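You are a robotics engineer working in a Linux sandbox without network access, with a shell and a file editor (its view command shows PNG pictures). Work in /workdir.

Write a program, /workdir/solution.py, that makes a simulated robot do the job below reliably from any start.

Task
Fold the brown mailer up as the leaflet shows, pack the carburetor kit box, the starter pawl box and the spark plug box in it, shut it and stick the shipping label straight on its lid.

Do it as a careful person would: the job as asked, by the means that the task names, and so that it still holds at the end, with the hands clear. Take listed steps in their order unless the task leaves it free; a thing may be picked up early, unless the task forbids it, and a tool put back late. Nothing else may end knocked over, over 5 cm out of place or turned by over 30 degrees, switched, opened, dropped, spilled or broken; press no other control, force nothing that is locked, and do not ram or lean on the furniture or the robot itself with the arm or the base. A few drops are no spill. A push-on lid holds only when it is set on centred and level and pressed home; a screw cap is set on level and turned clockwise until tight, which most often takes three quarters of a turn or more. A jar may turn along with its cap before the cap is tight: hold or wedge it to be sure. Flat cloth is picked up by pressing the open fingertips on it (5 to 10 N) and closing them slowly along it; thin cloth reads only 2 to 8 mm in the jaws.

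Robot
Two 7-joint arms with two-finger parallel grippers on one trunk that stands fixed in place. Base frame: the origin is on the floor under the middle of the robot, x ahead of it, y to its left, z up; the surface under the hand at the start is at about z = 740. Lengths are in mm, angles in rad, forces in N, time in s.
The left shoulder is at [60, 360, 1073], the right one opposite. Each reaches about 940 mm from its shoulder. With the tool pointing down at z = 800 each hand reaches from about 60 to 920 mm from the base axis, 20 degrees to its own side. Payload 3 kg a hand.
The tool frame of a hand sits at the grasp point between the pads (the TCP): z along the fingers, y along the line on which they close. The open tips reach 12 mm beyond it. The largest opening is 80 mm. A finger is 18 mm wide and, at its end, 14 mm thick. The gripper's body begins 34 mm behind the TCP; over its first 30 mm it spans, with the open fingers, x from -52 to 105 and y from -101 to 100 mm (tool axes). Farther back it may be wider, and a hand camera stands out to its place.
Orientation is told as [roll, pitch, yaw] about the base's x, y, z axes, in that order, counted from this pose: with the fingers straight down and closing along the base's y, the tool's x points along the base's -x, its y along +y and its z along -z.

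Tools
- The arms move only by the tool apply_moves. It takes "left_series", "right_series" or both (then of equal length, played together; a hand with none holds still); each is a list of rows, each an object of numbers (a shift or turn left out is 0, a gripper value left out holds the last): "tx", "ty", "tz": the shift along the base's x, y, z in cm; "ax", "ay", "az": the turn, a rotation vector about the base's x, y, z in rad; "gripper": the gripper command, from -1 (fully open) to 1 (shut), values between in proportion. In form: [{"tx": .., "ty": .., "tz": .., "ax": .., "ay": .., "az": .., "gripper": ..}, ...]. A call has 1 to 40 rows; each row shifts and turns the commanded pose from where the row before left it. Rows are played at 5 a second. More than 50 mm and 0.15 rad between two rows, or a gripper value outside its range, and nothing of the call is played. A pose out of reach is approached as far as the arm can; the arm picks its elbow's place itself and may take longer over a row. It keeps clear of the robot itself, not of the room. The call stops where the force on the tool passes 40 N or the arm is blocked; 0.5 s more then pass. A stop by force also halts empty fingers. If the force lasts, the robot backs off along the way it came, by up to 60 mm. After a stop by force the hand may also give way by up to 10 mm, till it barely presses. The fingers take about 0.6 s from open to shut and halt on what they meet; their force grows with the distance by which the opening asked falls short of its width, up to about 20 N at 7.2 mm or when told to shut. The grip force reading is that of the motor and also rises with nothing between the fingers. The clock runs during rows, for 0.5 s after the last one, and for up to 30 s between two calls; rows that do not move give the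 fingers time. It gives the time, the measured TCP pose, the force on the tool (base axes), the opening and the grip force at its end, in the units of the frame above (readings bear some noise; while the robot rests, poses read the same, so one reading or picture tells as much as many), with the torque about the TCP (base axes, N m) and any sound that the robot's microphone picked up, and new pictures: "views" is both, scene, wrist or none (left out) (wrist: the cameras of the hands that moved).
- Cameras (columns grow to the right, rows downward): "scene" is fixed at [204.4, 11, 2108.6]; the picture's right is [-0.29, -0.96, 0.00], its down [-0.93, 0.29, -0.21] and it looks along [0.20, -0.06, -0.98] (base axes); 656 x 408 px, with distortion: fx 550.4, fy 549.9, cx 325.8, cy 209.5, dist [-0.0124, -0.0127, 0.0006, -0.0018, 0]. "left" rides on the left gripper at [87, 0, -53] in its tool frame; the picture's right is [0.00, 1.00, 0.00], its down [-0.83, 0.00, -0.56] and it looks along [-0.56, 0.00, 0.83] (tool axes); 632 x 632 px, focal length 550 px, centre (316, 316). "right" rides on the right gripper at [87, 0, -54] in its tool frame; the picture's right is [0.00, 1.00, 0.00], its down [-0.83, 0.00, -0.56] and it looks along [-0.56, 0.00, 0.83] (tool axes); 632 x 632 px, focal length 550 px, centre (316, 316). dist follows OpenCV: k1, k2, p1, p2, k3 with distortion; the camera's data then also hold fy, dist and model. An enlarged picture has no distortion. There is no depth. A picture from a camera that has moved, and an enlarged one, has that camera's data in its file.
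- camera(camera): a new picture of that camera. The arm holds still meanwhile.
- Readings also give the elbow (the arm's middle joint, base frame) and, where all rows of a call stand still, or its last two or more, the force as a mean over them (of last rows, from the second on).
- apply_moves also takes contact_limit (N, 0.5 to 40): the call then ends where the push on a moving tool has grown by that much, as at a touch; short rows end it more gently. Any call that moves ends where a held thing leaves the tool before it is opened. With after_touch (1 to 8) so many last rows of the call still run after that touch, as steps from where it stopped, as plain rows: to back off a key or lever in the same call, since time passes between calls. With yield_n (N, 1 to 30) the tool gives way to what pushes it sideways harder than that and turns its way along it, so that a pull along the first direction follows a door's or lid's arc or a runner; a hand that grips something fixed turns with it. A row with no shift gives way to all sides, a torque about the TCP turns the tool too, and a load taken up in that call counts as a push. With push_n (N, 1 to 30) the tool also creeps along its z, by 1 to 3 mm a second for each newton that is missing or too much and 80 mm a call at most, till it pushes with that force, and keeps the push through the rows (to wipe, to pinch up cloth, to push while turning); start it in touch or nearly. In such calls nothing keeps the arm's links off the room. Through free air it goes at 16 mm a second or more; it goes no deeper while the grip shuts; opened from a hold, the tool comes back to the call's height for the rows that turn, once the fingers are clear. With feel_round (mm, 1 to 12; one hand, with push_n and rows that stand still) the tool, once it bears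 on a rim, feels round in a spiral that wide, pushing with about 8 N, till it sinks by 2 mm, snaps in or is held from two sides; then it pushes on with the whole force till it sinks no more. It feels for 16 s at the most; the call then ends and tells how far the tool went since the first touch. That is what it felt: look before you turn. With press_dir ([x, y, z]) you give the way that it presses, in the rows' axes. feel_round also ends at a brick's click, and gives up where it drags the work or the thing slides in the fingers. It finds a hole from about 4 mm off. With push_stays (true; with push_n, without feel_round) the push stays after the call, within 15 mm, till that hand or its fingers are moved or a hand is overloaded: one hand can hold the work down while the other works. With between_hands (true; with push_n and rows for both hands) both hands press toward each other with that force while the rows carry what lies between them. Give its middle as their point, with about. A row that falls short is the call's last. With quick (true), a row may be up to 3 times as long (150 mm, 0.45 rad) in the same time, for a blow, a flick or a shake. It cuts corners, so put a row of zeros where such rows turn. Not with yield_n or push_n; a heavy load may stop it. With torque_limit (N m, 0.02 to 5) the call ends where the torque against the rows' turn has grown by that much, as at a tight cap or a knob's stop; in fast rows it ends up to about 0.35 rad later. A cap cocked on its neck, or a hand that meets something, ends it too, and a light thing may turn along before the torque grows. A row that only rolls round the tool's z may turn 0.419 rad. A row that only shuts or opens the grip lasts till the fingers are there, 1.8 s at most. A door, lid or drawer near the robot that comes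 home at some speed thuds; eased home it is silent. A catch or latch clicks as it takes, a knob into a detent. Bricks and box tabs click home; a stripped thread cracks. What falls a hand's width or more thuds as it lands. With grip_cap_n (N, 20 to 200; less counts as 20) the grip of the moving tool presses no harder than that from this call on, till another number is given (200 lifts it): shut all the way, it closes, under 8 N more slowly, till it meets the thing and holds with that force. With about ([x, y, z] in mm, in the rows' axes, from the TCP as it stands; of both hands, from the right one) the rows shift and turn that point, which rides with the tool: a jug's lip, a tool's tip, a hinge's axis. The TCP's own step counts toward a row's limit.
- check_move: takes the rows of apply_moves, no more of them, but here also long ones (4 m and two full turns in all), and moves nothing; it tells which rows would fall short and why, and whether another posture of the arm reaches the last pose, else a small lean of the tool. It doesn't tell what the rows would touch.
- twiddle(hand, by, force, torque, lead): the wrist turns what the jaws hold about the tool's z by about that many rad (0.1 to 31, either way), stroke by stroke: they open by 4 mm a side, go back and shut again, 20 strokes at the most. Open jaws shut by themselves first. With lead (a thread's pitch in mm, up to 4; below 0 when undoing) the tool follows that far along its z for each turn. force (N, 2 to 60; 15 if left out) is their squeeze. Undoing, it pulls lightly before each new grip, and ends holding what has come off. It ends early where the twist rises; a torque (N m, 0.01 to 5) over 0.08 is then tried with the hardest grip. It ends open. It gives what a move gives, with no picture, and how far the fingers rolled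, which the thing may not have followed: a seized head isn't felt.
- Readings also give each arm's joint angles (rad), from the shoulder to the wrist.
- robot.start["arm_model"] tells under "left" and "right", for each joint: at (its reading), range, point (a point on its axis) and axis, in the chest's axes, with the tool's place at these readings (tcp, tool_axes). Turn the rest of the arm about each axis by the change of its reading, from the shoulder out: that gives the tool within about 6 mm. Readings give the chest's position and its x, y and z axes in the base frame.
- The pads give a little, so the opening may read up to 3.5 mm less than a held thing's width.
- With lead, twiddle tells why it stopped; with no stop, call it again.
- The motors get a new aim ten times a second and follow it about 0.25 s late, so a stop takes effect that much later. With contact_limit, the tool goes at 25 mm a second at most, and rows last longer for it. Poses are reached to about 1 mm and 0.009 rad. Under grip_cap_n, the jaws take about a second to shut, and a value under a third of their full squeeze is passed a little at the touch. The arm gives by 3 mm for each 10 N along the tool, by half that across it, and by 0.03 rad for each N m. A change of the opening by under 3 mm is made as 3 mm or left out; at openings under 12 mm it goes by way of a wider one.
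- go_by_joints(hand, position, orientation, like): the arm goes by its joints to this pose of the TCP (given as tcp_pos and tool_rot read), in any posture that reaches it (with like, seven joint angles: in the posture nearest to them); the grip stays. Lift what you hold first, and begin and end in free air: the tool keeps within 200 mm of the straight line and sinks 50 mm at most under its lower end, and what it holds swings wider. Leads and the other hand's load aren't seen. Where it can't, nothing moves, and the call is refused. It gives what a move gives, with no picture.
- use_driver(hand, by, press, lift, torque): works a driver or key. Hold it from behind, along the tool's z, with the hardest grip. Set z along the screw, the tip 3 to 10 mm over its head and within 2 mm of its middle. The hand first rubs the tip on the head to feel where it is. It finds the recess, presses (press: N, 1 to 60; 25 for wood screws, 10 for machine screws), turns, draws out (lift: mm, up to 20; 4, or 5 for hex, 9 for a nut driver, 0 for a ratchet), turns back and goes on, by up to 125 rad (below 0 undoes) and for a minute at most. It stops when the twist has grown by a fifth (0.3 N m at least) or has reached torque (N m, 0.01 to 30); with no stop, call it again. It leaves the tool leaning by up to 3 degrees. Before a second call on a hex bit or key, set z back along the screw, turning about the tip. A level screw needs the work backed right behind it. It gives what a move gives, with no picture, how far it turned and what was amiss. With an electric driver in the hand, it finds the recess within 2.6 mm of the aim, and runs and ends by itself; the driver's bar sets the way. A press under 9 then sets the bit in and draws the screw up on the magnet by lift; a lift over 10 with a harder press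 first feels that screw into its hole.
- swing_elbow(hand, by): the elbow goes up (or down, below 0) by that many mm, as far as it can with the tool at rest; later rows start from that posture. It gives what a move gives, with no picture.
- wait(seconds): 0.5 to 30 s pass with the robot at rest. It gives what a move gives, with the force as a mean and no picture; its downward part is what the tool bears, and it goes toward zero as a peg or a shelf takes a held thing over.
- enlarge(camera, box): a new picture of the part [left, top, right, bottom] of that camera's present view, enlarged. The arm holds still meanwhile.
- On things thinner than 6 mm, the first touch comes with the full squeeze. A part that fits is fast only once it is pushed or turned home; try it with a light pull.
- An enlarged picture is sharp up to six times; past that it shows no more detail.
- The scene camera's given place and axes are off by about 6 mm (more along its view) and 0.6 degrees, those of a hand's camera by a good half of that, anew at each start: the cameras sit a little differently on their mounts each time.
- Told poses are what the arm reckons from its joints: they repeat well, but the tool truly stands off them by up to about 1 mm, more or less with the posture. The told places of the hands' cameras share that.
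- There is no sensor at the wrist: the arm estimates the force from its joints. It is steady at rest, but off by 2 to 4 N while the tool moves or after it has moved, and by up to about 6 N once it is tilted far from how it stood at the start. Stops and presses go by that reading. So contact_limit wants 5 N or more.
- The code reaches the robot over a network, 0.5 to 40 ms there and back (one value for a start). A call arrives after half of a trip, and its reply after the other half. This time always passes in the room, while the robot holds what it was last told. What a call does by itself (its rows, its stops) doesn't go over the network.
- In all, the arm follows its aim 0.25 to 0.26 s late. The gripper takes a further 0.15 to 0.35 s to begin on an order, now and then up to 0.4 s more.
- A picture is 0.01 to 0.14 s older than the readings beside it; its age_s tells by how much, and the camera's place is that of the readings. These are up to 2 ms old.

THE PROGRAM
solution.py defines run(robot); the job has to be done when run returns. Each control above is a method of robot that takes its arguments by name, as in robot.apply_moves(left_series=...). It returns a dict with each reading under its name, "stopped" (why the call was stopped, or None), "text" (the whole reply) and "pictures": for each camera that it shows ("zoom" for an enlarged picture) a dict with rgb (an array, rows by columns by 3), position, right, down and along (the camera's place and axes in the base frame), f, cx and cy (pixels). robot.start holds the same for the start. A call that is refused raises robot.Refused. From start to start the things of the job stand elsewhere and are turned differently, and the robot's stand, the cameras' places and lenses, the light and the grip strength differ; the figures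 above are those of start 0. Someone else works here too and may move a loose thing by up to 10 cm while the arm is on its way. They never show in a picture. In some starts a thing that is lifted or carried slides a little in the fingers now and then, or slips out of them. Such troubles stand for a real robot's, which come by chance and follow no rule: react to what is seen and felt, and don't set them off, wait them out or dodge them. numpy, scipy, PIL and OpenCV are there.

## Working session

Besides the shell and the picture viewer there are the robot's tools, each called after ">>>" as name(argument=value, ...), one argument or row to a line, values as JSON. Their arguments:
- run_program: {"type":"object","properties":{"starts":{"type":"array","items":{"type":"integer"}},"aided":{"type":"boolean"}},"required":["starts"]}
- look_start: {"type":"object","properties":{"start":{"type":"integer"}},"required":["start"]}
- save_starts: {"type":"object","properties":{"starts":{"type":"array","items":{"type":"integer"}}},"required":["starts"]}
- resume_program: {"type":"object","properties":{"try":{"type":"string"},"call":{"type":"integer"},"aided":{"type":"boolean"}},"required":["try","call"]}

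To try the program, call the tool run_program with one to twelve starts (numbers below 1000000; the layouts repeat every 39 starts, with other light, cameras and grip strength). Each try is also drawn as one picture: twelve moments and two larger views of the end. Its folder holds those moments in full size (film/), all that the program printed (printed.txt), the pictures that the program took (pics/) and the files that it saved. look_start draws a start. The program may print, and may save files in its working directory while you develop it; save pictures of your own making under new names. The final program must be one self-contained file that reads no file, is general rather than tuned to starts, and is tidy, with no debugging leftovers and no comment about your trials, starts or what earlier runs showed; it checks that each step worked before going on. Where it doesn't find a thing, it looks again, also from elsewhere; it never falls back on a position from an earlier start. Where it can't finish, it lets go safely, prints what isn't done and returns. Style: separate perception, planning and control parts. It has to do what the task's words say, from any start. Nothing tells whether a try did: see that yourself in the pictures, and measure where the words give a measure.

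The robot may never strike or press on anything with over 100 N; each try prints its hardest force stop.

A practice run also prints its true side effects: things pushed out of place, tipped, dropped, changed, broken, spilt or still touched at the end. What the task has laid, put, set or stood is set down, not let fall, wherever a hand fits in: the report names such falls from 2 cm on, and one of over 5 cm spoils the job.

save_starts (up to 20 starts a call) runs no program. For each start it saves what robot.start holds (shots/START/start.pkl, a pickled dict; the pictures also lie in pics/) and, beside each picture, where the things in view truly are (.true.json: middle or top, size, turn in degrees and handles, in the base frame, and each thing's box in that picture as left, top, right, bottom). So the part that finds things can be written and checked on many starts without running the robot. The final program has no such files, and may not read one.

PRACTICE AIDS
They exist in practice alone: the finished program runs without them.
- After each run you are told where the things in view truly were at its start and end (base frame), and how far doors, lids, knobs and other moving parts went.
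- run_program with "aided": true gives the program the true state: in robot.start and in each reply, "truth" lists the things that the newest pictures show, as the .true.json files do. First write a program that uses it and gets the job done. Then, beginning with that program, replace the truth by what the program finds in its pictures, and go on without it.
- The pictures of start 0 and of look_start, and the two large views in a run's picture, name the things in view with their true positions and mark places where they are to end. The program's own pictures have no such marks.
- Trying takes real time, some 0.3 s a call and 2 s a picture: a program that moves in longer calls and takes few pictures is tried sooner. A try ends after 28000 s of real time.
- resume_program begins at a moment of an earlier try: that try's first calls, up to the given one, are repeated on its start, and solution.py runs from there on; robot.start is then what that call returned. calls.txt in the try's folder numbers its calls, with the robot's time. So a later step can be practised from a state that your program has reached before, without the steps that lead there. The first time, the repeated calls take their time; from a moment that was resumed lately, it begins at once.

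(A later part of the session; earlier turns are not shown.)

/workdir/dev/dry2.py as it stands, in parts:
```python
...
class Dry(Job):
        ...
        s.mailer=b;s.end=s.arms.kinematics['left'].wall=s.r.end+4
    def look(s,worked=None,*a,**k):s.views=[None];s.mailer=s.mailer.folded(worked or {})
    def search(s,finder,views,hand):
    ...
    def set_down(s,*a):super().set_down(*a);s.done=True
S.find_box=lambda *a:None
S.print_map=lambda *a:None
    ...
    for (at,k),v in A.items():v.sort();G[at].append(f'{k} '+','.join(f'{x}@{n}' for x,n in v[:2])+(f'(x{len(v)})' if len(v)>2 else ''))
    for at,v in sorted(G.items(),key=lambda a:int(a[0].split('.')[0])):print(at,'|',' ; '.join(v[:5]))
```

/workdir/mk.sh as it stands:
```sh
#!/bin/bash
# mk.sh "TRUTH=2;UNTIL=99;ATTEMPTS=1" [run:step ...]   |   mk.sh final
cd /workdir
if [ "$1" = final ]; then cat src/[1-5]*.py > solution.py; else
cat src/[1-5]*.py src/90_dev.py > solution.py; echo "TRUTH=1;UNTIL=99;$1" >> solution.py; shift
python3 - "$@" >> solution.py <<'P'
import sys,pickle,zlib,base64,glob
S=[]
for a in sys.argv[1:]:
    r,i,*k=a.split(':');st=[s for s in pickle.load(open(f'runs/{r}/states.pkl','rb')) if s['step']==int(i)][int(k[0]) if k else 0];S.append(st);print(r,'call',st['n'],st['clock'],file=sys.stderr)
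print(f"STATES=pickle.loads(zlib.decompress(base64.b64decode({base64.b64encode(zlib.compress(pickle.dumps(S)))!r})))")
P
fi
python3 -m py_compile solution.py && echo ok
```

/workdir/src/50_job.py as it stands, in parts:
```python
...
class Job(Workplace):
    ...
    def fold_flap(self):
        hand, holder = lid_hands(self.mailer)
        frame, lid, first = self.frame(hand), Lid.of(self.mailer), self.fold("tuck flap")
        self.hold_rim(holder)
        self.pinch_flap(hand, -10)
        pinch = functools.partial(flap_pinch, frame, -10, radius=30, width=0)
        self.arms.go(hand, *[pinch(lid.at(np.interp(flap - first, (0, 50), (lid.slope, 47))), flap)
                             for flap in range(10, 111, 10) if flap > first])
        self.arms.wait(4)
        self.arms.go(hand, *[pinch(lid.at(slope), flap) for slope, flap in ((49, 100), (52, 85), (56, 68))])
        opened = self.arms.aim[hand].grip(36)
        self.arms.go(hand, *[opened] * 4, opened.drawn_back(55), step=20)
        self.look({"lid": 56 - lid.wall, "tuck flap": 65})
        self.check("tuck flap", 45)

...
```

```bash
cd /workdir; sed -i 's/^S.find_box=lambda \*a:None/S.LID_AT_REST=float(__import__("os").environ.get("LID",-25))\nS.find_box=lambda *a:None/' dev/dry2.py; sed -i 's/^    for at,v in sorted(G.items/    print({k:sorted(v) for k,v in A.items() if "reach" in k[1] and "pinch_flap" in k[0]})\n&/' dev/dry2.py; time LID=-29 OMP_NUM_THREADS=1 timeout 560 python3 dev/dry2.py all 14 18 2>&1 | cut -c1-900; sed -n '/^def flap_pinch/,/^def on_wing/p' src/30_planning.py
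```

```text
draw 10 12 start [800. 320.  99.] [-55.   0.] 29 -166
draw 23 1 start [757. 246.  75.] [-57.5  99.6] 36 -114
draw 32 11 carbu [755. 308.  87.] [-55.   0.] 33 -81
draw 20 1 carbu [737. 305. -99.] [-30.3 -17.5] 16 -28
draw 25 12 start [ 887.  227. -118.] [-80.   0.] 61 -159
{('16.pinch_flap:551<fold_flap:595T', 'l reach'): [(-47, 38), (-43, 35), (-31, 4), (-23, 3), (-22, 15), (-21, 26), (-17, 25), (-17, 34), (-13, 11), (-10, 17), (-10, 30), (-9, 19), (-9, 37), (-7, 6), (-7, 14), (-7, 22), (-7, 32), (-5, 8), (-5, 13), (-5, 21)], ('16.pinch_flap:553<fold_flap:595', 'l reach'): [(-74, 12), (-70, 8), (-69, 13), (-67, 21), (-63, 22), (-62, 6), (-60, 32), (-59, 14), (-45, 11), (-30, 38), (-25, 35), (-17, 4), (-5, 7), (-5, 15), (-5, 25), (-5, 26), (-4, 3), (-3, 34)], ('16.pinch_flap:551<fold_flap:595T', 'r reach'): [(-47, 20)], ('16.pinch_flap:553<fold_flap:595', 'r reach'): [(-30, 20)]}
14.fold_wing:576 | l j2neg -44@9,-44@12
14.stand_by:102<fold_wing:577 | l j2neg -53@9,-53@12
14.stand_by:102<fold_wing:577T | l j2neg -41@9,-41@12 ; ELBOW/wall 6@9,6@12
16.pinch_flap:551<fold_flap:595T | l reach -47@38,-43@35(x20) ; l f+/tuck flap -2@35,-1@38(x3) ; r reach -47@20 ; r j4 0@20 ; r f-/tuck flap 2@20
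16.pinch_flap:553<fold_flap:595 | l reach -74@12,-70@8(x18) ; l j4 0@4,0@6(x10) ; r reach -30@20
16.fold_flap:597 | l reach -1091@12,-712@8(x10) ; l j4 0@4,0@6(x10) ; l j2 0@4,0@6(x10) ; r hand/arm -62@4,-57@11(x10) ; arms -92@12,-77@11(x10)
16.fold_flap:600 | l reach -1079@12,-935@8(x10) ; arms -65@4,-21@11 ; l j2 0@4,0@6(x10) ; r hand/arm -42@4
16.fold_flap:602 | l reach -1022@12,-1015@8(x10) ; arms 5@4 ; l j2 0@4,0@6(x10)
16.hold_rim:586<fold_flap:594T | r j4 7@27,7@33(x3)
16.hold_rim:588<fold_flap:594 | r j4 9@27,9@33
17.stand_by:102<shut_lid:635T | l body/left lid wing 8@0
17.tuck_in:610<shut_lid:628 | l reach -1088@12,-1016@8(x10) ; l j2 0@4,0@11(x4) ; l j1 0@6,0@8(x6)
17.tuck_in:610<shut_lid:628T | arms -85@4,-84@11(x10) ; l hand/arm -70@11,-61@6(x10) ; l j2 4@6,4@8(x10) ; l cam/hand -14@4,-9@11(x9) ; l body/table -7@4
17.shut_lid:634 | r j4 9@27,9@33
def flap_pinch(frame, outward, lid, flap, radius, width):
    """The fingers round the tuck flap, `radius` from its crease, with the hand slanted `outward`."""
    way = vec(0, cos(lid.slope + flap), sin(lid.slope + flap))
    return frame.aimed(lid.crease + radius * way + 45 * X, -way * cos(outward) - X * sin(outward),
                       (0, -way[2], way[1]), width)


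def on_wing(frame, lid, angle, back=0):
real	3m41.601s
user	7m10.046s
sys	0m3.160s
```

```bash
cd /workdir; sed -i 's/def look(s,worked=None,\*a,\*\*k):s.views=\[None\];s.mailer=s.mailer.folded(worked or {})/def look(s,worked=None,*a,**k):s.views=[None];s.mailer=s.mailer.folded({**(SQUARE_TRAY if all(map(s.mailer.is_locked,HANDS)) else {}),**(worked or {})})/' dev/dry2.py; cp src/50_job.py /tmp/50.bak; for o in -10 0 10; do cp /tmp/50.bak src/50_job.py; sed -i "s/self.pinch_flap(hand, -10)/self.pinch_flap(hand, $o)/; s/flap_pinch, frame, -10, radius/flap_pinch, frame, $o, radius/" src/50_job.py; echo "== $o"; LID=-31 OMP_NUM_THREADS=1 timeout 200 python3 dev/dry2.py 35,38,20,4,3,15 16 17 2>&1 | grep -v "^draw\|^{" | cut -c1-300; done; cp /tmp/50.bak src/50_job.py
```

```text
== -10
35 653s 340 calls [553.   51.4 513.   51.4 513.   51.4 513.   40. ] 
38 676s 350 calls [453. -50. 430. -50. 470. -50. 440. -50.] 
20 703s 369 calls [403. 180. 403. 180. 503. 210. 440. 100.] 
4 658s 340 calls [503.   50.3 463.   50.3 483.   80.3 473.   -7. ] 
3 620s 307 calls [503.   -9.7 463.   -9.7 463.   -9.7 463.   -9.7] 
15 658s 344 calls [503.   -9.7 463.   -9.7 463.   -9.7 463.   -9.7] 
16.pinch_flap:551<fold_flap:595T | l reach -26@38,-15@35 ; r reach -27@20
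16.pinch_flap:553<fold_flap:595 | l reach -9@38 ; r reach -11@20
== 0
35 653s 340 calls [553.   51.4 513.   51.4 513.   51.4 513.   40. ] 
38 675s 350 calls [453. -50. 430. -50. 470. -50. 440. -50.] 
20 702s 369 calls [403. 180. 403. 180. 503. 210. 440. 100.] 
4 657s 340 calls [503.   50.3 463.   50.3 483.   80.3 473.   -7. ] 
3 619s 307 calls [503.   -9.7 463.   -9.7 463.   -9.7 463.   -9.7] 
15 658s 344 calls [503.   -9.7 463.   -9.7 463.   -9.7 463.   -9.7] 
== 10
35 652s 340 calls [553.   51.4 513.   51.4 513.   51.4 513.   40. ] 
38 675s 350 calls [453. -50. 430. -50. 470. -50. 440. -50.] 
20 701s 368 calls [403. 180. 403. 180. 503. 210. 440. 100.] 
4 657s 340 calls [503.   50.3 463.   50.3 483.   80.3 473.   -7. ] 
3 619s 306 calls [503.   -9.7 463.   -9.7 463.   -9.7 463.   -9.7] 
15 657s 344 calls [503.   -9.7 463.   -9.7 463.   -9.7 463.   -9.7] 
```

```bash
cd /workdir; cp /tmp/50.bak src/50_job.py; sed -i "s/self.pinch_flap(hand, -10)/self.pinch_flap(hand, 0)/; s/flap_pinch, frame, -10, radius/flap_pinch, frame, 0, radius/" src/50_job.py; LID=-22 OMP_NUM_THREADS=1 timeout 500 python3 dev/dry2.py all 16 18 -c 2>&1 | grep -v "^draw\|^{" | cut -c1-300
```

```text
16.fold_flap:597 | l body/tuck flap -3@0,-3@1(x38) ; r body/tuck flap -3@20
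16.fold_flap:602 | l j2neg -8@0,-1@10
16.hold_rim:586<fold_flap:594T | r j4 7@27,7@33(x3)
16.hold_rim:588<fold_flap:594 | r j4 9@27,9@33
17.tuck_in:610<shut_lid:628T | l j2neg -6@0 ; l f-/tuck flap 1@7,1@8(x38) ; r f+/tuck flap 4@20
17.tuck_in:613<shut_lid:628 | l body/tuck flap -6@0,-6@1(x38) ; r body/tuck flap -6@20
17.tuck_in:615<shut_lid:628 | l body/tuck flap -17@0,-17@1(x38) ; r body/tuck flap -17@20
17.stand_by:102<shut_lid:635T | l body/tuck flap -6@28,-4@9(x38) ; r body/tuck flap 7@20
17.shut_lid:634 | r j4 9@27,9@33
```

```bash
cd /workdir; ./mk.sh final; cp solution.py /tmp/solution_086.py; rm -rf /tmp/src_086; cp -r src /tmp/src_086; grep -n "pinch_flap(hand, 0)\|frame, 0, radius" solution.py; tail -5 solution.py
```

```text
ok
2319:        self.pinch_flap(hand, 0)
2320:        pinch = functools.partial(flap_pinch, frame, 0, radius=30, width=0)

def run(robot):
    job = Job(robot)
    undone = carry_out(job, job.steps())
    print("Not done: " + "; ".join(step.name for step in undone) if undone else "The job is done.")
```

>>> run_program(
  starts=[196,197,201,206,211,213,219,222,223,231,232,233],
)

```text
start 196: the program ran to its end; ended at 913 s after 599 calls; force stops 1, the hardest at 40 N; side effects: none; picture: runs/086_start196/film.png
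truly, at the start (base frame, mm): brown mailer middle [687.0, -22.0, 741.0], turned 62.0 degrees; carburetor kit box middle [590.0, 439.0, 748.0], turned 159.0 degrees; brown mailer inside top [683.0, -20.0, 743.0], turned 62.0 degrees; starter pawl box middle [515.0, 347.0, 748.0], turned -27.0 degrees; spark plug box middle [602.0, 268.0, 751.0], turned -7.0 degrees; shipping label middle [741.0, -347.0, 815.0], turned -76.0 degrees; brown mailer left wall top middle [609.0, -169.0, 741.0], turned to 0.0 degrees (shut 90.0, open 0.0); brown mailer left outer wall middle [626.0, -138.0, 741.0], turned to 0.0 degrees (shut 90.0, open 0.0); brown mailer left inner wall middle [593.0, -201.0, 741.0], turned to 0.0 degrees (shut 90.0, open 0.0); brown mailer left back ear middle [548.0, -87.0, 741.0], turned to 0.0 degrees (shut 90.0, open 0.0); brown mailer left front ear middle [712.0, -173.0, 741.0], turned to -0.0 degrees (shut 90.0, open 0.0); brown mailer right lid wing middle [573.0, 164.0, 741.0], turned to 0.0 degrees (shut 90.0, open 0.0); brown mailer left lid wing middle [469.0, -33.0, 741.0], turned to 0.0 degrees (shut 90.0, open 0.0); brown mailer back wall middle [603.0, 22.0, 741.0], turned to -0.0 degrees (shut 90.0, open 0.0); brown mailer front wall middle [770.0, -65.0, 741.0], turned to 0.0 degrees (shut 90.0, open 0.0); label feeder middle [773.0, -339.0, 777.0], turned -76.0 degrees
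truly, at the end (base frame, mm): brown mailer middle [429.0, -21.0, 741.0], turned -92.0 degrees; shipping label middle [431.0, -38.0, 806.0], turned -91.0 degrees; brown mailer left wall top middle [432.0, 75.0, 807.0], turned to 85.5 degrees (shut 90.0, open 0.0); brown mailer right wall top middle [426.0, -116.0, 807.0], turned to 86.5 degrees (shut 90.0, open 0.0); brown mailer left outer wall middle [432.0, 78.0, 774.0], turned to 89.6 degrees (shut 90.0, open 0.0); brown mailer right outer wall middle [426.0, -119.0, 774.0], turned to 89.6 degrees (shut 90.0, open 0.0); brown mailer left lid wing middle [432.0, 67.0, 780.0], turned to 89.1 degrees (shut 90.0, open 0.0); brown mailer left inner wall middle [432.0, 71.0, 775.0], turned to 93.9 degrees (shut 90.0, open 0.0); brown mailer right lid wing middle [427.0, -108.0, 780.0], turned to 89.1 degrees (shut 90.0, open 0.0); brown mailer right inner wall middle [426.0, -112.0, 775.0], turned to 92.9 degrees (shut 90.0, open 0.0); brown mailer left front ear middle [397.0, 76.0, 773.0], turned to 89.5 degrees (shut 90.0, open 0.0); brown mailer right front ear middle [392.0, -115.0, 773.0], turned to 89.5 degrees (shut 90.0, open 0.0); brown mailer lid middle [430.0, -21.0, 804.0], turned to 91.4 degrees (shut 90.0, open 0.0); brown mailer back wall middle [490.0, -22.0, 774.0], turned to 90.8 degrees (shut 90.0, open 0.0); brown mailer tuck flap middle [370.0, -19.0, 773.0], turned to 88.2 degrees (shut 90.0, open 0.0); brown mailer front wall middle [367.0, -19.0, 774.0], turned to 89.3 degrees (shut 90.0, open 0.0)
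truly, parts that move: brown mailer left wall top turns from 90 (shut) to 0 (open) degrees: 0 at the start, -0.1 to 86.8 on the way, 85.5 at the end; brown mailer left outer wall turns from 90 (shut) to 0 (open) degrees: 0 at the start, 0 to 90.4 on the way, 89.6 at the end; brown mailer left inner wall turns from 90 (shut) to 0 (open) degrees: 0 at the start, 0 to 108.6 on the way, 93.9 at the end; brown mailer left back ear turns from 90 (shut) to 0 (open) degrees: 0 at the start, -11.3 to 149.8 on the way, 89.6 at the end; brown mailer left front ear turns from 90 (shut) to 0 (open) degrees: -0 at the start, -20.8 to 151.6 on the way, 89.5 at the end; brown mailer right lid wing turns from 90 (shut) to 0 (open) degrees: 0 at the start, 0 to 150.4 on the way, 89.1 at the end; brown mailer left lid wing turns from 90 (shut) to 0 (open) degrees: 0 at the start, 0 to 149.2 on the way, 89.1 at the end; brown mailer back wall turns from 90 (shut) to 0 (open) degrees: -0 at the start, -0 to 140.3 on the way, 90.8 at the end
Trying to pack the spark plug box: the fingers have lost their hold
Trying to shut the lid: stopped in row 10 (right hand): the force on the tool passed its limit at 40 N (the readings are from after the stop); the commanded pose is now the measured one
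The job is done.

start 197: the program ran to its end; ended at 852 s after 557 calls; force stops 0; side effects: none; picture: runs/086_start197/film.png
truly, at the start (base frame, mm): brown mailer middle [526.0, -13.0, 741.0], turned -68.0 degrees; carburetor kit box middle [377.0, 277.0, 748.0], turned -76.0 degrees; brown mailer inside top [530.0, -11.0, 743.0], turned -68.0 degrees; starter pawl box middle [704.0, 294.0, 748.0], turned -163.0 degrees; spark plug box middle [547.0, 339.0, 751.0], turned -137.0 degrees; shipping label middle [689.0, -278.0, 815.0], turned -122.0 degrees; brown mailer right front ear middle [487.0, -162.0, 741.0], turned to -0.0 degrees (shut 90.0, open 0.0); brown mailer right wall top middle [590.0, -167.0, 741.0], turned to 0.0 degrees (shut 90.0, open 0.0); brown mailer right outer wall middle [576.0, -134.0, 741.0], turned to 0.0 degrees (shut 90.0, open 0.0); brown mailer right inner wall middle [604.0, -200.0, 741.0], turned to 0.0 degrees (shut 90.0, open 0.0); brown mailer front wall middle [440.0, -49.0, 741.0], turned to 0.0 degrees (shut 90.0, open 0.0); brown mailer right back ear middle [659.0, -91.0, 741.0], turned to 0.0 degrees (shut 90.0, open 0.0); label feeder middle [717.0, -296.0, 777.0], turned -122.0 degrees; brown mailer back wall middle [613.0, 23.0, 741.0], turned to -0.0 degrees (shut 90.0, open 0.0); brown mailer left inner wall middle [449.0, 174.0, 741.0], turned to 0.0 degrees (shut 90.0, open 0.0); brown mailer left back ear middle [565.0, 136.0, 741.0], turned to 0.0 degrees (shut 90.0, open 0.0)
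truly, at the end (base frame, mm): brown mailer middle [445.0, -15.0, 741.0], turned -91.0 degrees; shipping label middle [449.0, -34.0, 806.0], turned -91.0 degrees; brown mailer left wall top middle [446.0, 80.0, 807.0], turned to 82.6 degrees (shut 90.0, open 0.0); brown mailer right wall top middle [444.0, -111.0, 807.0], turned to 83.1 degrees (shut 90.0, open 0.0); brown mailer left outer wall middle [446.0, 83.0, 774.0], turned to 89.6 degrees (shut 90.0, open 0.0); brown mailer right outer wall middle [444.0, -114.0, 774.0], turned to 89.6 degrees (shut 90.0, open 0.0); brown mailer left lid wing middle [447.0, 72.0, 780.0], turned to 89.1 degrees (shut 90.0, open 0.0); brown mailer left inner wall middle [446.0, 76.0, 775.0], turned to 96.7 degrees (shut 90.0, open 0.0); brown mailer right lid wing middle [445.0, -103.0, 780.0], turned to 89.1 degrees (shut 90.0, open 0.0); brown mailer right inner wall middle [444.0, -107.0, 775.0], turned to 96.2 degrees (shut 90.0, open 0.0); brown mailer left front ear middle [412.0, 80.0, 773.0], turned to 89.5 degrees (shut 90.0, open 0.0); brown mailer right front ear middle [409.0, -110.0, 773.0], turned to 89.5 degrees (shut 90.0, open 0.0); brown mailer lid middle [446.0, -15.0, 804.0], turned to 91.5 degrees (shut 90.0, open 0.0); label feeder middle [717.0, -296.0, 777.0], turned -122.0 degrees; brown mailer back wall middle [506.0, -16.0, 774.0], turned to 90.7 degrees (shut 90.0, open 0.0); brown mailer tuck flap middle [386.0, -15.0, 773.0], turned to 88.1 degrees (shut 90.0, open 0.0)
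truly, parts that move: brown mailer right front ear turns from 90 (shut) to 0 (open) degrees: -0 at the start, -21.8 to 151.8 on the way, 89.5 at the end; brown mailer right wall top turns from 90 (shut) to 0 (open) degrees: 0 at the start, -0.1 to 98.7 on the way, 83.1 at the end; brown mailer right outer wall turns from 90 (shut) to 0 (open) degrees: 0 at the start, 0 to 90.4 on the way, 89.6 at the end; brown mailer right inner wall turns from 90 (shut) to 0 (open) degrees: 0 at the start, 0 to 109.8 on the way, 96.2 at the end; brown mailer front wall turns from 90 (shut) to 0 (open) degrees: 0 at the start, 0 to 144.3 on the way, 89.3 at the end; brown mailer right back ear turns from 90 (shut) to 0 (open) degrees: 0 at the start, -0.9 to 149.7 on the way, 89.6 at the end; brown mailer back wall turns from 90 (shut) to 0 (open) degrees: -0 at the start, -0 to 141.6 on the way, 90.7 at the end; brown mailer left inner wall turns from 90 (shut) to 0 (open) degrees: 0 at the start, 0 to 112.3 on the way, 96.7 at the end
The job is done.

start 201: the program ran to its end; ended at 1009 s after 662 calls; force stops 2, the hardest at 40 N; side effects: none; picture: runs/086_start201/film.png
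truly, at the start (base frame, mm): brown mailer middle [579.0, -132.0, 741.0], turned -13.0 degrees; carburetor kit box middle [520.0, 338.0, 748.0], turned -90.0 degrees; brown mailer inside top [580.0, -128.0, 743.0], turned -13.0 degrees; starter pawl box middle [645.0, 252.0, 748.0], turned 162.0 degrees; spark plug box middle [461.0, 201.0, 751.0], turned -142.0 degrees; shipping label middle [572.0, -432.0, 815.0], turned -82.0 degrees; brown mailer tuck flap middle [641.0, 137.0, 741.0], turned to -0.0 degrees (shut 90.0, open 0.0); label feeder middle [605.0, -427.0, 777.0], turned -82.0 degrees; brown mailer front wall middle [559.0, -223.0, 741.0], turned to 0.0 degrees (shut 90.0, open 0.0); brown mailer right front ear middle [678.0, -249.0, 741.0], turned to -0.0 degrees (shut 90.0, open 0.0); brown mailer lid middle [621.0, 50.0, 741.0], turned to -0.0 degrees (shut 90.0, open 0.0); brown mailer left lid wing middle [513.0, 76.0, 741.0], turned to 0.0 degrees (shut 90.0, open 0.0); brown mailer left front ear middle [439.0, -195.0, 741.0], turned to -0.0 degrees (shut 90.0, open 0.0); brown mailer right outer wall middle [707.0, -161.0, 741.0], turned to 0.0 degrees (shut 90.0, open 0.0); brown mailer right lid wing middle [730.0, 26.0, 741.0], turned to 0.0 degrees (shut 90.0, open 0.0); brown mailer right wall top middle [742.0, -169.0, 741.0], turned to 0.0 degrees (shut 90.0, open 0.0)
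truly, at the end (base frame, mm): brown mailer middle [452.0, -20.0, 741.0], turned -90.0 degrees; shipping label middle [454.0, -40.0, 806.0], turned -89.0 degrees; brown mailer right wall top middle [452.0, -115.0, 807.0], turned to 85.9 degrees (shut 90.0, open 0.0); brown mailer left wall top middle [451.0, 76.0, 807.0], turned to 80.9 degrees (shut 90.0, open 0.0); brown mailer right outer wall middle [452.0, -118.0, 774.0], turned to 89.6 degrees (shut 90.0, open 0.0); brown mailer left outer wall middle [451.0, 79.0, 774.0], turned to 89.6 degrees (shut 90.0, open 0.0); brown mailer right lid wing middle [453.0, -107.0, 780.0], turned to 89.1 degrees (shut 90.0, open 0.0); brown mailer left lid wing middle [452.0, 68.0, 780.0], turned to 89.1 degrees (shut 90.0, open 0.0); brown mailer left inner wall middle [451.0, 72.0, 776.0], turned to 98.4 degrees (shut 90.0, open 0.0); brown mailer right inner wall middle [452.0, -111.0, 775.0], turned to 93.5 degrees (shut 90.0, open 0.0); brown mailer left front ear middle [417.0, 75.0, 773.0], turned to 89.6 degrees (shut 90.0, open 0.0); brown mailer right front ear middle [418.0, -115.0, 773.0], turned to 89.5 degrees (shut 90.0, open 0.0); label feeder middle [605.0, -427.0, 777.0], turned -82.0 degrees; brown mailer lid middle [452.0, -20.0, 804.0], turned to 91.3 degrees (shut 90.0, open 0.0); brown mailer back wall middle [513.0, -19.0, 774.0], turned to 90.9 degrees (shut 90.0, open 0.0); brown mailer tuck flap middle [393.0, -20.0, 773.0], turned to 88.2 degrees (shut 90.0, open 0.0)
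truly, parts that move: brown mailer tuck flap turns from 90 (shut) to 0 (open) degrees: -0 at the start, -3.8 to 117.8 on the way, 88.2 at the end; brown mailer front wall turns from 90 (shut) to 0 (open) degrees: 0 at the start, 0 to 144 on the way, 89.3 at the end; brown mailer right front ear turns from 90 (shut) to 0 (open) degrees: -0 at the start, -20.9 to 152.4 on the way, 89.5 at the end; brown mailer lid turns from 90 (shut) to 0 (open) degrees: -0 at the start, -49.5 to 91.4 on the way, 91.3 at the end; brown mailer left lid wing turns from 90 (shut) to 0 (open) degrees: 0 at the start, 0 to 149 on the way, 89.1 at the end; brown mailer left front ear turns from 90 (shut) to 0 (open) degrees: -0 at the start, -20.9 to 151.6 on the way, 89.6 at the end; brown mailer right outer wall turns from 90 (shut) to 0 (open) degrees: 0 at the start, 0 to 90.4 on the way, 89.6 at the end; brown mailer right lid wing turns from 90 (shut) to 0 (open) degrees: 0 at the start, 0 to 149.8 on the way, 89.1 at the end
Trying to fold the back wall up: stopped in row 38 (right hand): the force on the tool passed its limit at 40 N (the readings are from after the stop); the commanded pose is now the measured one
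Trying to fold the back wall up: stopped in row 2 (right hand): the force on the tool passed its limit at 40 N (the readings are from after the stop); the commanded pose is now the measured one
Trying to pack the starter pawl box: the fingers have lost their hold
The job is done.

start 206: the program ran to its end; ended at 915 s after 584 calls; force stops 0; side effects: none; picture: runs/086_start206/film.png
truly, at the start (base frame, mm): brown mailer middle [588.0, -44.0, 741.0], turned -125.0 degrees; carburetor kit box middle [530.0, 236.0, 748.0], turned 60.0 degrees; brown mailer inside top [591.0, -47.0, 743.0], turned -125.0 degrees; starter pawl box middle [767.0, 310.0, 748.0], turned 52.0 degrees; spark plug box middle [797.0, 186.0, 751.0], turned -50.0 degrees; shipping label middle [580.0, -378.0, 815.0], turned -113.0 degrees; brown mailer left front ear middle [582.0, 109.0, 741.0], turned to -0.0 degrees (shut 90.0, open 0.0); brown mailer left inner wall middle [704.0, 121.0, 741.0], turned to 0.0 degrees (shut 90.0, open 0.0); brown mailer left wall top middle [684.0, 92.0, 741.0], turned to 0.0 degrees (shut 90.0, open 0.0); brown mailer right back ear middle [594.0, -198.0, 741.0], turned to 0.0 degrees (shut 90.0, open 0.0); brown mailer right lid wing middle [678.0, -243.0, 741.0], turned to 0.0 degrees (shut 90.0, open 0.0); brown mailer left outer wall middle [663.0, 63.0, 741.0], turned to 0.0 degrees (shut 90.0, open 0.0); brown mailer back wall middle [665.0, -98.0, 741.0], turned to -0.0 degrees (shut 90.0, open 0.0); brown mailer lid middle [741.0, -151.0, 741.0], turned to -0.0 degrees (shut 90.0, open 0.0); label feeder middle [610.0, -390.0, 777.0], turned -113.0 degrees; brown mailer front wall middle [511.0, 9.0, 741.0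], turned to 0.0 degrees (shut 90.0, open 0.0)
truly, at the end (base frame, mm): brown mailer middle [459.0, -5.0, 741.0], turned -91.0 degrees; shipping label middle [460.0, -27.0, 806.0], turned -91.0 degrees; brown mailer left wall top middle [460.0, 90.0, 807.0], turned to 81.1 degrees (shut 90.0, open 0.0); brown mailer right wall top middle [457.0, -101.0, 807.0], turned to 85.9 degrees (shut 90.0, open 0.0); brown mailer left outer wall middle [460.0, 93.0, 774.0], turned to 89.6 degrees (shut 90.0, open 0.0); brown mailer right outer wall middle [457.0, -104.0, 774.0], turned to 89.6 degrees (shut 90.0, open 0.0); brown mailer left lid wing middle [461.0, 82.0, 780.0], turned to 89.1 degrees (shut 90.0, open 0.0); brown mailer left inner wall middle [460.0, 86.0, 776.0], turned to 98.2 degrees (shut 90.0, open 0.0); brown mailer right lid wing middle [458.0, -93.0, 780.0], turned to 89.1 degrees (shut 90.0, open 0.0); brown mailer right inner wall middle [457.0, -97.0, 775.0], turned to 93.5 degrees (shut 90.0, open 0.0); brown mailer left front ear middle [426.0, 90.0, 773.0], turned to 89.6 degrees (shut 90.0, open 0.0); brown mailer right front ear middle [423.0, -100.0, 773.0], turned to 89.5 degrees (shut 90.0, open 0.0); label feeder middle [610.0, -390.0, 777.0], turned -113.0 degrees; brown mailer lid middle [459.0, -5.0, 804.0], turned to 91.5 degrees (shut 90.0, open 0.0); brown mailer back wall middle [520.0, -6.0, 774.0], turned to 90.7 degrees (shut 90.0, open 0.0); brown mailer tuck flap middle [400.0, -5.0, 773.0], turned to 88.1 degrees (shut 90.0, open 0.0)
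truly, parts that move: brown mailer left front ear turns from 90 (shut) to 0 (open) degrees: -0 at the start, -18.7 to 153.3 on the way, 89.6 at the end; brown mailer left inner wall turns from 90 (shut) to 0 (open) degrees: 0 at the start, 0 to 109.9 on the way, 98.2 at the end; brown mailer left wall top turns from 90 (shut) to 0 (open) degrees: 0 at the start, -0.1 to 85.2 on the way, 81.1 at the end; brown mailer right back ear turns from 90 (shut) to 0 (open) degrees: 0 at the start, -1.1 to 146.9 on the way, 89.6 at the end; brown mailer right lid wing turns from 90 (shut) to 0 (open) degrees: 0 at the start, 0 to 151.2 on the way, 89.1 at the end; brown mailer left outer wall turns from 90 (shut) to 0 (open) degrees: 0 at the start, -0.1 to 90.4 on the way, 89.6 at the end; brown mailer back wall turns from 90 (shut) to 0 (open) degrees: -0 at the start, -0 to 140 on the way, 90.7 at the end; brown mailer lid turns from 90 (shut) to 0 (open) degrees: -0 at the start, -47.6 to 91.5 on the way, 91.5 at the end
The job is done.

start 211: the program ran to its end; ended at 820 s after 544 calls; force stops 0; side effects: none; picture: runs/086_start211/film.png
truly, at the start (base frame, mm): brown mailer middle [519.0, 3.0, 741.0], turned -112.0 degrees; carburetor kit box middle [525.0, 413.0, 748.0], turned 77.0 degrees; brown mailer inside top [523.0, 2.0, 743.0], turned -112.0 degrees; starter pawl box middle [667.0, 393.0, 748.0], turned -5.0 degrees; spark plug box middle [495.0, 275.0, 751.0], turned -175.0 degrees; shipping label middle [636.0, -370.0, 815.0], turned -89.0 degrees; brown mailer right front ear middle [387.0, -75.0, 741.0], turned to -0.0 degrees (shut 90.0, open 0.0); brown mailer right outer wall middle [470.0, -118.0, 741.0],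 turned to 0.0 degrees (shut 90.0, open 0.0); brown mailer front wall middle [433.0, 39.0, 741.0], turned to 0.0 degrees (shut 90.0, open 0.0); brown mailer right wall top middle [456.0, -151.0, 741.0], turned to 0.0 degrees (shut 90.0, open 0.0); brown mailer right inner wall middle [443.0, -184.0, 741.0], turned to 0.0 degrees (shut 90.0, open 0.0); brown mailer left inner wall middle [596.0, 190.0, 741.0], turned to 0.0 degrees (shut 90.0, open 0.0); brown mailer right back ear middle [559.0, -145.0, 741.0], turned to 0.0 degrees (shut 90.0, open 0.0); brown mailer left front ear middle [480.0, 152.0, 741.0], turned to -0.0 degrees (shut 90.0, open 0.0); brown mailer left wall top middle [583.0, 157.0, 741.0], turned to 0.0 degrees (shut 90.0, open 0.0); brown mailer back wall middle [606.0, -33.0, 741.0], turned to -0.0 degrees (shut 90.0, open 0.0)
truly, at the end (base frame, mm): brown mailer middle [417.0, -39.0, 741.0], turned -91.0 degrees; shipping label middle [420.0, -58.0, 806.0], turned -92.0 degrees; brown mailer left wall top middle [420.0, 56.0, 807.0], turned to 80.7 degrees (shut 90.0, open 0.0); brown mailer right wall top middle [415.0, -134.0, 807.0], turned to 84.2 degrees (shut 90.0, open 0.0); brown mailer left outer wall middle [420.0, 60.0, 774.0], turned to 89.6 degrees (shut 90.0, open 0.0); brown mailer left lid wing middle [421.0, 49.0, 780.0], turned to 89.1 degrees (shut 90.0, open 0.0); brown mailer left inner wall middle [420.0, 53.0, 776.0], turned to 98.6 degrees (shut 90.0, open 0.0); brown mailer right outer wall middle [415.0, -137.0, 774.0], turned to 89.6 degrees (shut 90.0, open 0.0); brown mailer right lid wing middle [416.0, -126.0, 780.0], turned to 89.1 degrees (shut 90.0, open 0.0); brown mailer right inner wall middle [415.0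, -130.0, 775.0], turned to 95.1 degrees (shut 90.0, open 0.0); brown mailer left front ear middle [385.0, 57.0, 773.0], turned to 89.6 degrees (shut 90.0, open 0.0); brown mailer right front ear middle [381.0, -133.0, 773.0], turned to 89.5 degrees (shut 90.0, open 0.0); label feeder middle [669.0, -369.0, 777.0], turned -89.0 degrees; brown mailer lid middle [418.0, -39.0, 804.0], turned to 91.5 degrees (shut 90.0, open 0.0); brown mailer back wall middle [479.0, -40.0, 774.0], turned to 90.7 degrees (shut 90.0, open 0.0); brown mailer tuck flap middle [359.0, -37.0, 773.0], turned to 88.1 degrees (shut 90.0, open 0.0)
truly, parts that move: brown mailer right front ear turns from 90 (shut) to 0 (open) degrees: -0 at the start, -19.1 to 151.7 on the way, 89.5 at the end; brown mailer right outer wall turns from 90 (shut) to 0 (open) degrees: 0 at the start, 0 to 90.4 on the way, 89.6 at the end; brown mailer front wall turns from 90 (shut) to 0 (open) degrees: 0 at the start, 0 to 143.3 on the way, 89.3 at the end; brown mailer right wall top turns from 90 (shut) to 0 (open) degrees: 0 at the start, -0.1 to 98.7 on the way, 84.2 at the end; brown mailer right inner wall turns from 90 (shut) to 0 (open) degrees: 0 at the start, 0 to 110.3 on the way, 95.1 at the end; brown mailer left inner wall turns from 90 (shut) to 0 (open) degrees: 0 at the start, -0.1 to 110.8 on the way, 98.6 at the end; brown mailer right back ear turns from 90 (shut) to 0 (open) degrees: 0 at the start, -1 to 148.1 on the way, 89.6 at the end; brown mailer left front ear turns from 90 (shut) to 0 (open) degrees: -0 at the start, -19.1 to 150.3 on the way, 89.6 at the end
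The job is done.

start 213: the program ran to its end; ended at 827 s after 530 calls; force stops 0; side effects: none; picture: runs/086_start213/film.png
truly, at the start (base frame, mm): brown mailer middle [537.0, -107.0, 741.0], turned -37.0 degrees; carburetor kit box middle [529.0, 342.0, 748.0], turned 90.0 degrees; brown mailer inside top [539.0, -104.0, 743.0], turned -37.0 degrees; starter pawl box middle [507.0, 242.0, 748.0], turned 178.0 degrees; spark plug box middle [759.0, 314.0, 751.0], turned -97.0 degrees; shipping label middle [615.0, -408.0, 815.0], turned -76.0 degrees; brown mailer tuck flap middle [703.0, 112.0, 741.0], turned to -0.0 degrees (shut 90.0, open 0.0); brown mailer left lid wing middle [561.0, 109.0, 741.0], turned to 0.0 degrees (shut 90.0, open 0.0); brown mailer right outer wall middle [641.0, -187.0, 741.0], turned to 0.0 degrees (shut 90.0, open 0.0); brown mailer right wall top middle [670.0, -208.0, 741.0], turned to 0.0 degrees (shut 90.0, open 0.0); brown mailer right inner wall middle [698.0, -230.0, 741.0], turned to 0.0 degrees (shut 90.0, open 0.0); brown mailer right back ear middle [690.0, -108.0, 741.0], turned to 0.0 degrees (shut 90.0, open 0.0); brown mailer right front ear middle [578.0, -255.0, 741.0], turned to -0.0 degrees (shut 90.0, open 0.0); brown mailer lid middle [649.0, 41.0, 741.0], turned to -0.0 degrees (shut 90.0, open 0.0); label feeder middle [647.0, -400.0, 777.0], turned -76.0 degrees; brown mailer back wall middle [594.0, -32.0, 741.0], turned to -0.0 degrees (shut 90.0, open 0.0)
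truly, at the end (base frame, mm): brown mailer middle [432.0, -10.0, 741.0], turned -90.0 degrees; shipping label middle [434.0, -29.0, 806.0], turned -90.0 degrees; brown mailer left wall top middle [432.0, 85.0, 807.0], turned to 80.8 degrees (shut 90.0, open 0.0); brown mailer right wall top middle [432.0, -105.0, 807.0], turned to 87.1 degrees (shut 90.0, open 0.0); brown mailer left outer wall middle [431.0, 89.0, 774.0], turned to 89.6 degrees (shut 90.0, open 0.0); brown mailer right outer wall middle [432.0, -108.0, 774.0], turned to 89.6 degrees (shut 90.0, open 0.0); brown mailer left lid wing middle [432.0, 78.0, 780.0], turned to 89.1 degrees (shut 90.0, open 0.0); brown mailer left inner wall middle [432.0, 82.0, 776.0], turned to 98.5 degrees (shut 90.0, open 0.0); brown mailer right lid wing middle [433.0, -97.0, 780.0], turned to 89.1 degrees (shut 90.0, open 0.0); brown mailer right inner wall middle [432.0, -101.0, 775.0], turned to 92.3 degrees (shut 90.0, open 0.0); brown mailer left front ear middle [397.0, 85.0, 773.0], turned to 89.6 degrees (shut 90.0, open 0.0); brown mailer right front ear middle [398.0, -105.0, 773.0], turned to 89.5 degrees (shut 90.0, open 0.0); label feeder middle [647.0, -400.0, 777.0], turned -76.0 degrees; brown mailer lid middle [432.0, -10.0, 804.0], turned to 91.4 degrees (shut 90.0, open 0.0); brown mailer back wall middle [493.0, -10.0, 774.0], turned to 90.8 degrees (shut 90.0, open 0.0); brown mailer tuck flap middle [373.0, -10.0, 773.0], turned to 88.2 degrees (shut 90.0, open 0.0)
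truly, parts that move: brown mailer tuck flap turns from 90 (shut) to 0 (open) degrees: -0 at the start, -3.7 to 118.5 on the way, 88.2 at the end; brown mailer left lid wing turns from 90 (shut) to 0 (open) degrees: 0 at the start, 0 to 150.1 on the way, 89.1 at the end; brown mailer right outer wall turns from 90 (shut) to 0 (open) degrees: 0 at the start, 0 to 90.4 on the way, 89.6 at the end; brown mailer right wall top turns from 90 (shut) to 0 (open) degrees: 0 at the start, -0.1 to 99.2 on the way, 87.1 at the end; brown mailer right inner wall turns from 90 (shut) to 0 (open) degrees: 0 at the start, 0 to 108.7 on the way, 92.3 at the end; brown mailer right back ear turns from 90 (shut) to 0 (open) degrees: 0 at the start, -1 to 149.7 on the way, 89.6 at the end; brown mailer right front ear turns from 90 (shut) to 0 (open) degrees: -0 at the start, -20.9 to 150.9 on the way, 89.5 at the end; brown mailer lid turns from 90 (shut) to 0 (open) degrees: -0 at the start, -48.2 to 91.4 on the way, 91.4 at the end
The job is done.

start 219: the program ran to its end; ended at 922 s after 602 calls; force stops 0; side effects: none; picture: runs/086_start219/film.png
truly, at the start (base frame, mm): brown mailer middle [501.0, -9.0, 741.0], turned -89.0 degrees; carburetor kit box middle [618.0, 336.0, 748.0], turned 94.0 degrees; brown mailer inside top [505.0, -9.0, 743.0], turned -89.0 degrees; starter pawl box middle [731.0, 319.0, 748.0], turned 43.0 degrees; spark plug box middle [448.0, 355.0, 751.0], turned -173.0 degrees; shipping label middle [490.0, -388.0, 815.0], turned -67.0 degrees; brown mailer right back ear middle [596.0, -130.0, 741.0], turned to 0.0 degrees (shut 90.0, open 0.0); brown mailer right lid wing middle [691.0, -116.0, 741.0],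 turned to 0.0 degrees (shut 90.0, open 0.0); brown mailer right outer wall middle [504.0, -140.0, 741.0], turned to 0.0 degrees (shut 90.0, open 0.0); brown mailer right wall top middle [505.0, -176.0, 741.0], turned to 0.0 degrees (shut 90.0, open 0.0); brown mailer right inner wall middle [505.0, -211.0, 741.0], turned to 0.0 degrees (shut 90.0, open 0.0); brown mailer back wall middle [595.0, -7.0, 741.0], turned to -0.0 degrees (shut 90.0, open 0.0); brown mailer lid middle [687.0, -5.0, 741.0], turned to -0.0 degrees (shut 90.0, open 0.0); brown mailer left inner wall middle [496.0, 193.0, 741.0], turned to 0.0 degrees (shut 90.0, open 0.0); brown mailer left wall top middle [497.0, 158.0, 741.0], turned to 0.0 degrees (shut 90.0, open 0.0); brown mailer right front ear middle [411.0, -134.0, 741.0], turned to -0.0 degrees (shut 90.0, open 0.0)
truly, at the end (base frame, mm): brown mailer middle [433.0, 11.0, 741.0], turned -90.0 degrees; shipping label middle [434.0, -7.0, 806.0], turned -90.0 degrees; brown mailer right wall top middle [433.0, -84.0, 807.0], turned to 83.8 degrees (shut 90.0, open 0.0); brown mailer left wall top middle [434.0, 106.0, 807.0], turned to 79.2 degrees (shut 90.0, open 0.0); label feeder middle [520.0, -376.0, 777.0], turned -67.0 degrees; brown mailer right outer wall middle [433.0, -87.0, 774.0], turned to 89.6 degrees (shut 90.0, open 0.0); brown mailer left outer wall middle [434.0, 110.0, 774.0], turned to 89.7 degrees (shut 90.0, open 0.0); brown mailer right lid wing middle [434.0, -76.0, 780.0], turned to 89.1 degrees (shut 90.0, open 0.0); brown mailer right inner wall middle [433.0, -80.0, 775.0], turned to 95.6 degrees (shut 90.0, open 0.0); brown mailer left lid wing middle [435.0, 98.0, 780.0], turned to 89.1 degrees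 (shut 90.0, open 0.0); brown mailer left inner wall middle [434.0, 102.0, 776.0], turned to 100.0 degrees (shut 90.0, open 0.0); brown mailer left front ear middle [399.0, 106.0, 773.0], turned to 89.6 degrees (shut 90.0, open 0.0); brown mailer lid middle [434.0, 11.0, 804.0], turned to 91.5 degrees (shut 90.0, open 0.0); brown mailer back wall middle [494.0, 11.0, 774.0], turned to 90.7 degrees (shut 90.0, open 0.0); brown mailer tuck flap middle [375.0, 11.0, 773.0], turned to 88.1 degrees (shut 90.0, open 0.0); brown mailer front wall middle [371.0, 11.0, 774.0], turned to 89.4 degrees (shut 90.0, open 0.0)
truly, parts that move: brown mailer right back ear turns from 90 (shut) to 0 (open) degrees: 0 at the start, -0.8 to 147.9 on the way, 89.6 at the end; brown mailer right lid wing turns from 90 (shut) to 0 (open) degrees: 0 at the start, 0 to 149.2 on the way, 89.1 at the end; brown mailer right outer wall turns from 90 (shut) to 0 (open) degrees: 0 at the start, 0 to 90.4 on the way, 89.6 at the end; brown mailer right wall top turns from 90 (shut) to 0 (open) degrees: 0 at the start, -0.1 to 98.8 on the way, 83.8 at the end; brown mailer right inner wall turns from 90 (shut) to 0 (open) degrees: 0 at the start, 0 to 101.8 on the way, 95.6 at the end; brown mailer back wall turns from 90 (shut) to 0 (open) degrees: -0 at the start, -0 to 141.3 on the way, 90.7 at the end; brown mailer lid turns from 90 (shut) to 0 (open) degrees: -0 at the start, -49.5 to 91.5 on the way, 91.5 at the end; brown mailer left inner wall turns from 90 (shut) to 0 (open) degrees: 0 at the start, 0 to 110.4 on the way, 100 at the end
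The job is done.

start 222: the program ran to its end; ended at 860 s after 579 calls; force stops 1, the hardest at 40 N; side effects: none; picture: runs/086_start222/film.png
truly, at the start (base frame, mm): brown mailer middle [517.0, 25.0, 741.0], turned -79.0 degrees; carburetor kit box middle [510.0, 428.0, 748.0], turned -154.0 degrees; brown mailer inside top [521.0, 26.0, 743.0], turned -79.0 degrees; starter pawl box middle [644.0, 450.0, 748.0], turned -67.0 degrees; spark plug box middle [540.0, 308.0, 751.0], turned -6.0 degrees; shipping label middle [605.0, -290.0, 815.0], turned -98.0 degrees; brown mailer right front ear middle [450.0, -113.0, 741.0], turned to -0.0 degrees (shut 90.0, open 0.0); brown mailer right outer wall middle [542.0, -103.0, 741.0], turned to 0.0 degrees (shut 90.0, open 0.0); brown mailer front wall middle [425.0, 7.0, 741.0], turned to 0.0 degrees (shut 90.0, open 0.0); brown mailer right wall top middle [549.0, -138.0, 741.0], turned to 0.0 degrees (shut 90.0, open 0.0); brown mailer right inner wall middle [556.0, -173.0, 741.0], turned to 0.0 degrees (shut 90.0, open 0.0); brown mailer right back ear middle [632.0, -77.0, 741.0], turned to 0.0 degrees (shut 90.0, open 0.0); brown mailer back wall middle [609.0, 44.0, 741.0], turned to -0.0 degrees (shut 90.0, open 0.0); brown mailer left inner wall middle [477.0, 223.0, 741.0], turned to 0.0 degrees (shut 90.0, open 0.0); brown mailer left wall top middle [484.0, 189.0, 741.0], turned to 0.0 degrees (shut 90.0, open 0.0); brown mailer left front ear middle [402.0, 127.0, 741.0], turned to -0.0 degrees (shut 90.0, open 0.0)
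truly, at the end (base frame, mm): brown mailer middle [397.0, -42.0, 741.0], turned -91.0 degrees; shipping label middle [399.0, -60.0, 806.0], turned -90.0 degrees; brown mailer left wall top middle [398.0, 53.0, 807.0], turned to 82.1 degrees (shut 90.0, open 0.0); label feeder middle [638.0, -295.0, 777.0], turned -98.0 degrees; brown mailer right wall top middle [396.0, -137.0, 807.0], turned to 88.9 degrees (shut 90.0, open 0.0); brown mailer left outer wall middle [398.0, 56.0, 774.0], turned to 89.6 degrees (shut 90.0, open 0.0); brown mailer left lid wing middle [398.0, 45.0, 780.0], turned to 89.1 degrees (shut 90.0, open 0.0); brown mailer left inner wall middle [398.0, 49.0, 775.0], turned to 97.2 degrees (shut 90.0, open 0.0); brown mailer right outer wall middle [396.0, -141.0, 774.0], turned to 89.6 degrees (shut 90.0, open 0.0); brown mailer right lid wing middle [396.0, -129.0, 780.0], turned to 89.1 degrees (shut 90.0, open 0.0); brown mailer right inner wall middle [396.0, -133.0, 775.0], turned to 90.5 degrees (shut 90.0, open 0.0); brown mailer left front ear middle [363.0, 53.0, 773.0], turned to 89.5 degrees (shut 90.0, open 0.0); brown mailer right front ear middle [361.0, -137.0, 773.0], turned to 89.5 degrees (shut 90.0, open 0.0); brown mailer lid middle [397.0, -42.0, 804.0], turned to 91.2 degrees (shut 90.0, open 0.0); brown mailer back wall middle [458.0, -43.0, 774.0], turned to 91.0 degrees (shut 90.0, open 0.0); brown mailer tuck flap middle [338.0, -41.0, 773.0], turned to 88.4 degrees (shut 90.0, open 0.0)
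truly, parts that move: brown mailer right front ear turns from 90 (shut) to 0 (open) degrees: -0 at the start, -20.7 to 151.9 on the way, 89.5 at the end; brown mailer right outer wall turns from 90 (shut) to 0 (open) degrees: 0 at the start, 0 to 90.4 on the way, 89.6 at the end; brown mailer front wall turns from 90 (shut) to 0 (open) degrees: 0 at the start, 0 to 143.9 on the way, 89.3 at the end; brown mailer right wall top turns from 90 (shut) to 0 (open) degrees: 0 at the start, -0.1 to 98.9 on the way, 88.9 at the end; brown mailer right inner wall turns from 90 (shut) to 0 (open) degrees: 0 at the start, 0 to 109 on the way, 90.5 at the end; brown mailer right back ear turns from 90 (shut) to 0 (open) degrees: 0 at the start, -11.7 to 146.5 on the way, 89.6 at the end; brown mailer back wall turns from 90 (shut) to 0 (open) degrees: -0 at the start, -0 to 140.5 on the way, 91 at the end; brown mailer left inner wall turns from 90 (shut) to 0 (open) degrees: 0 at the start, 0 to 110.8 on the way, 97.2 at the end
Trying to slide the blank to the table's edge: stopped in row 9 (right hand): the force on the tool passed its limit at 40 N (the readings are from after the stop); the commanded pose is now the measured one
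The job is done.

start 223: the program ran to its end; ended at 942 s after 608 calls; force stops 1, the hardest at 40 N; side effects: none; picture: runs/086_start223/film.png
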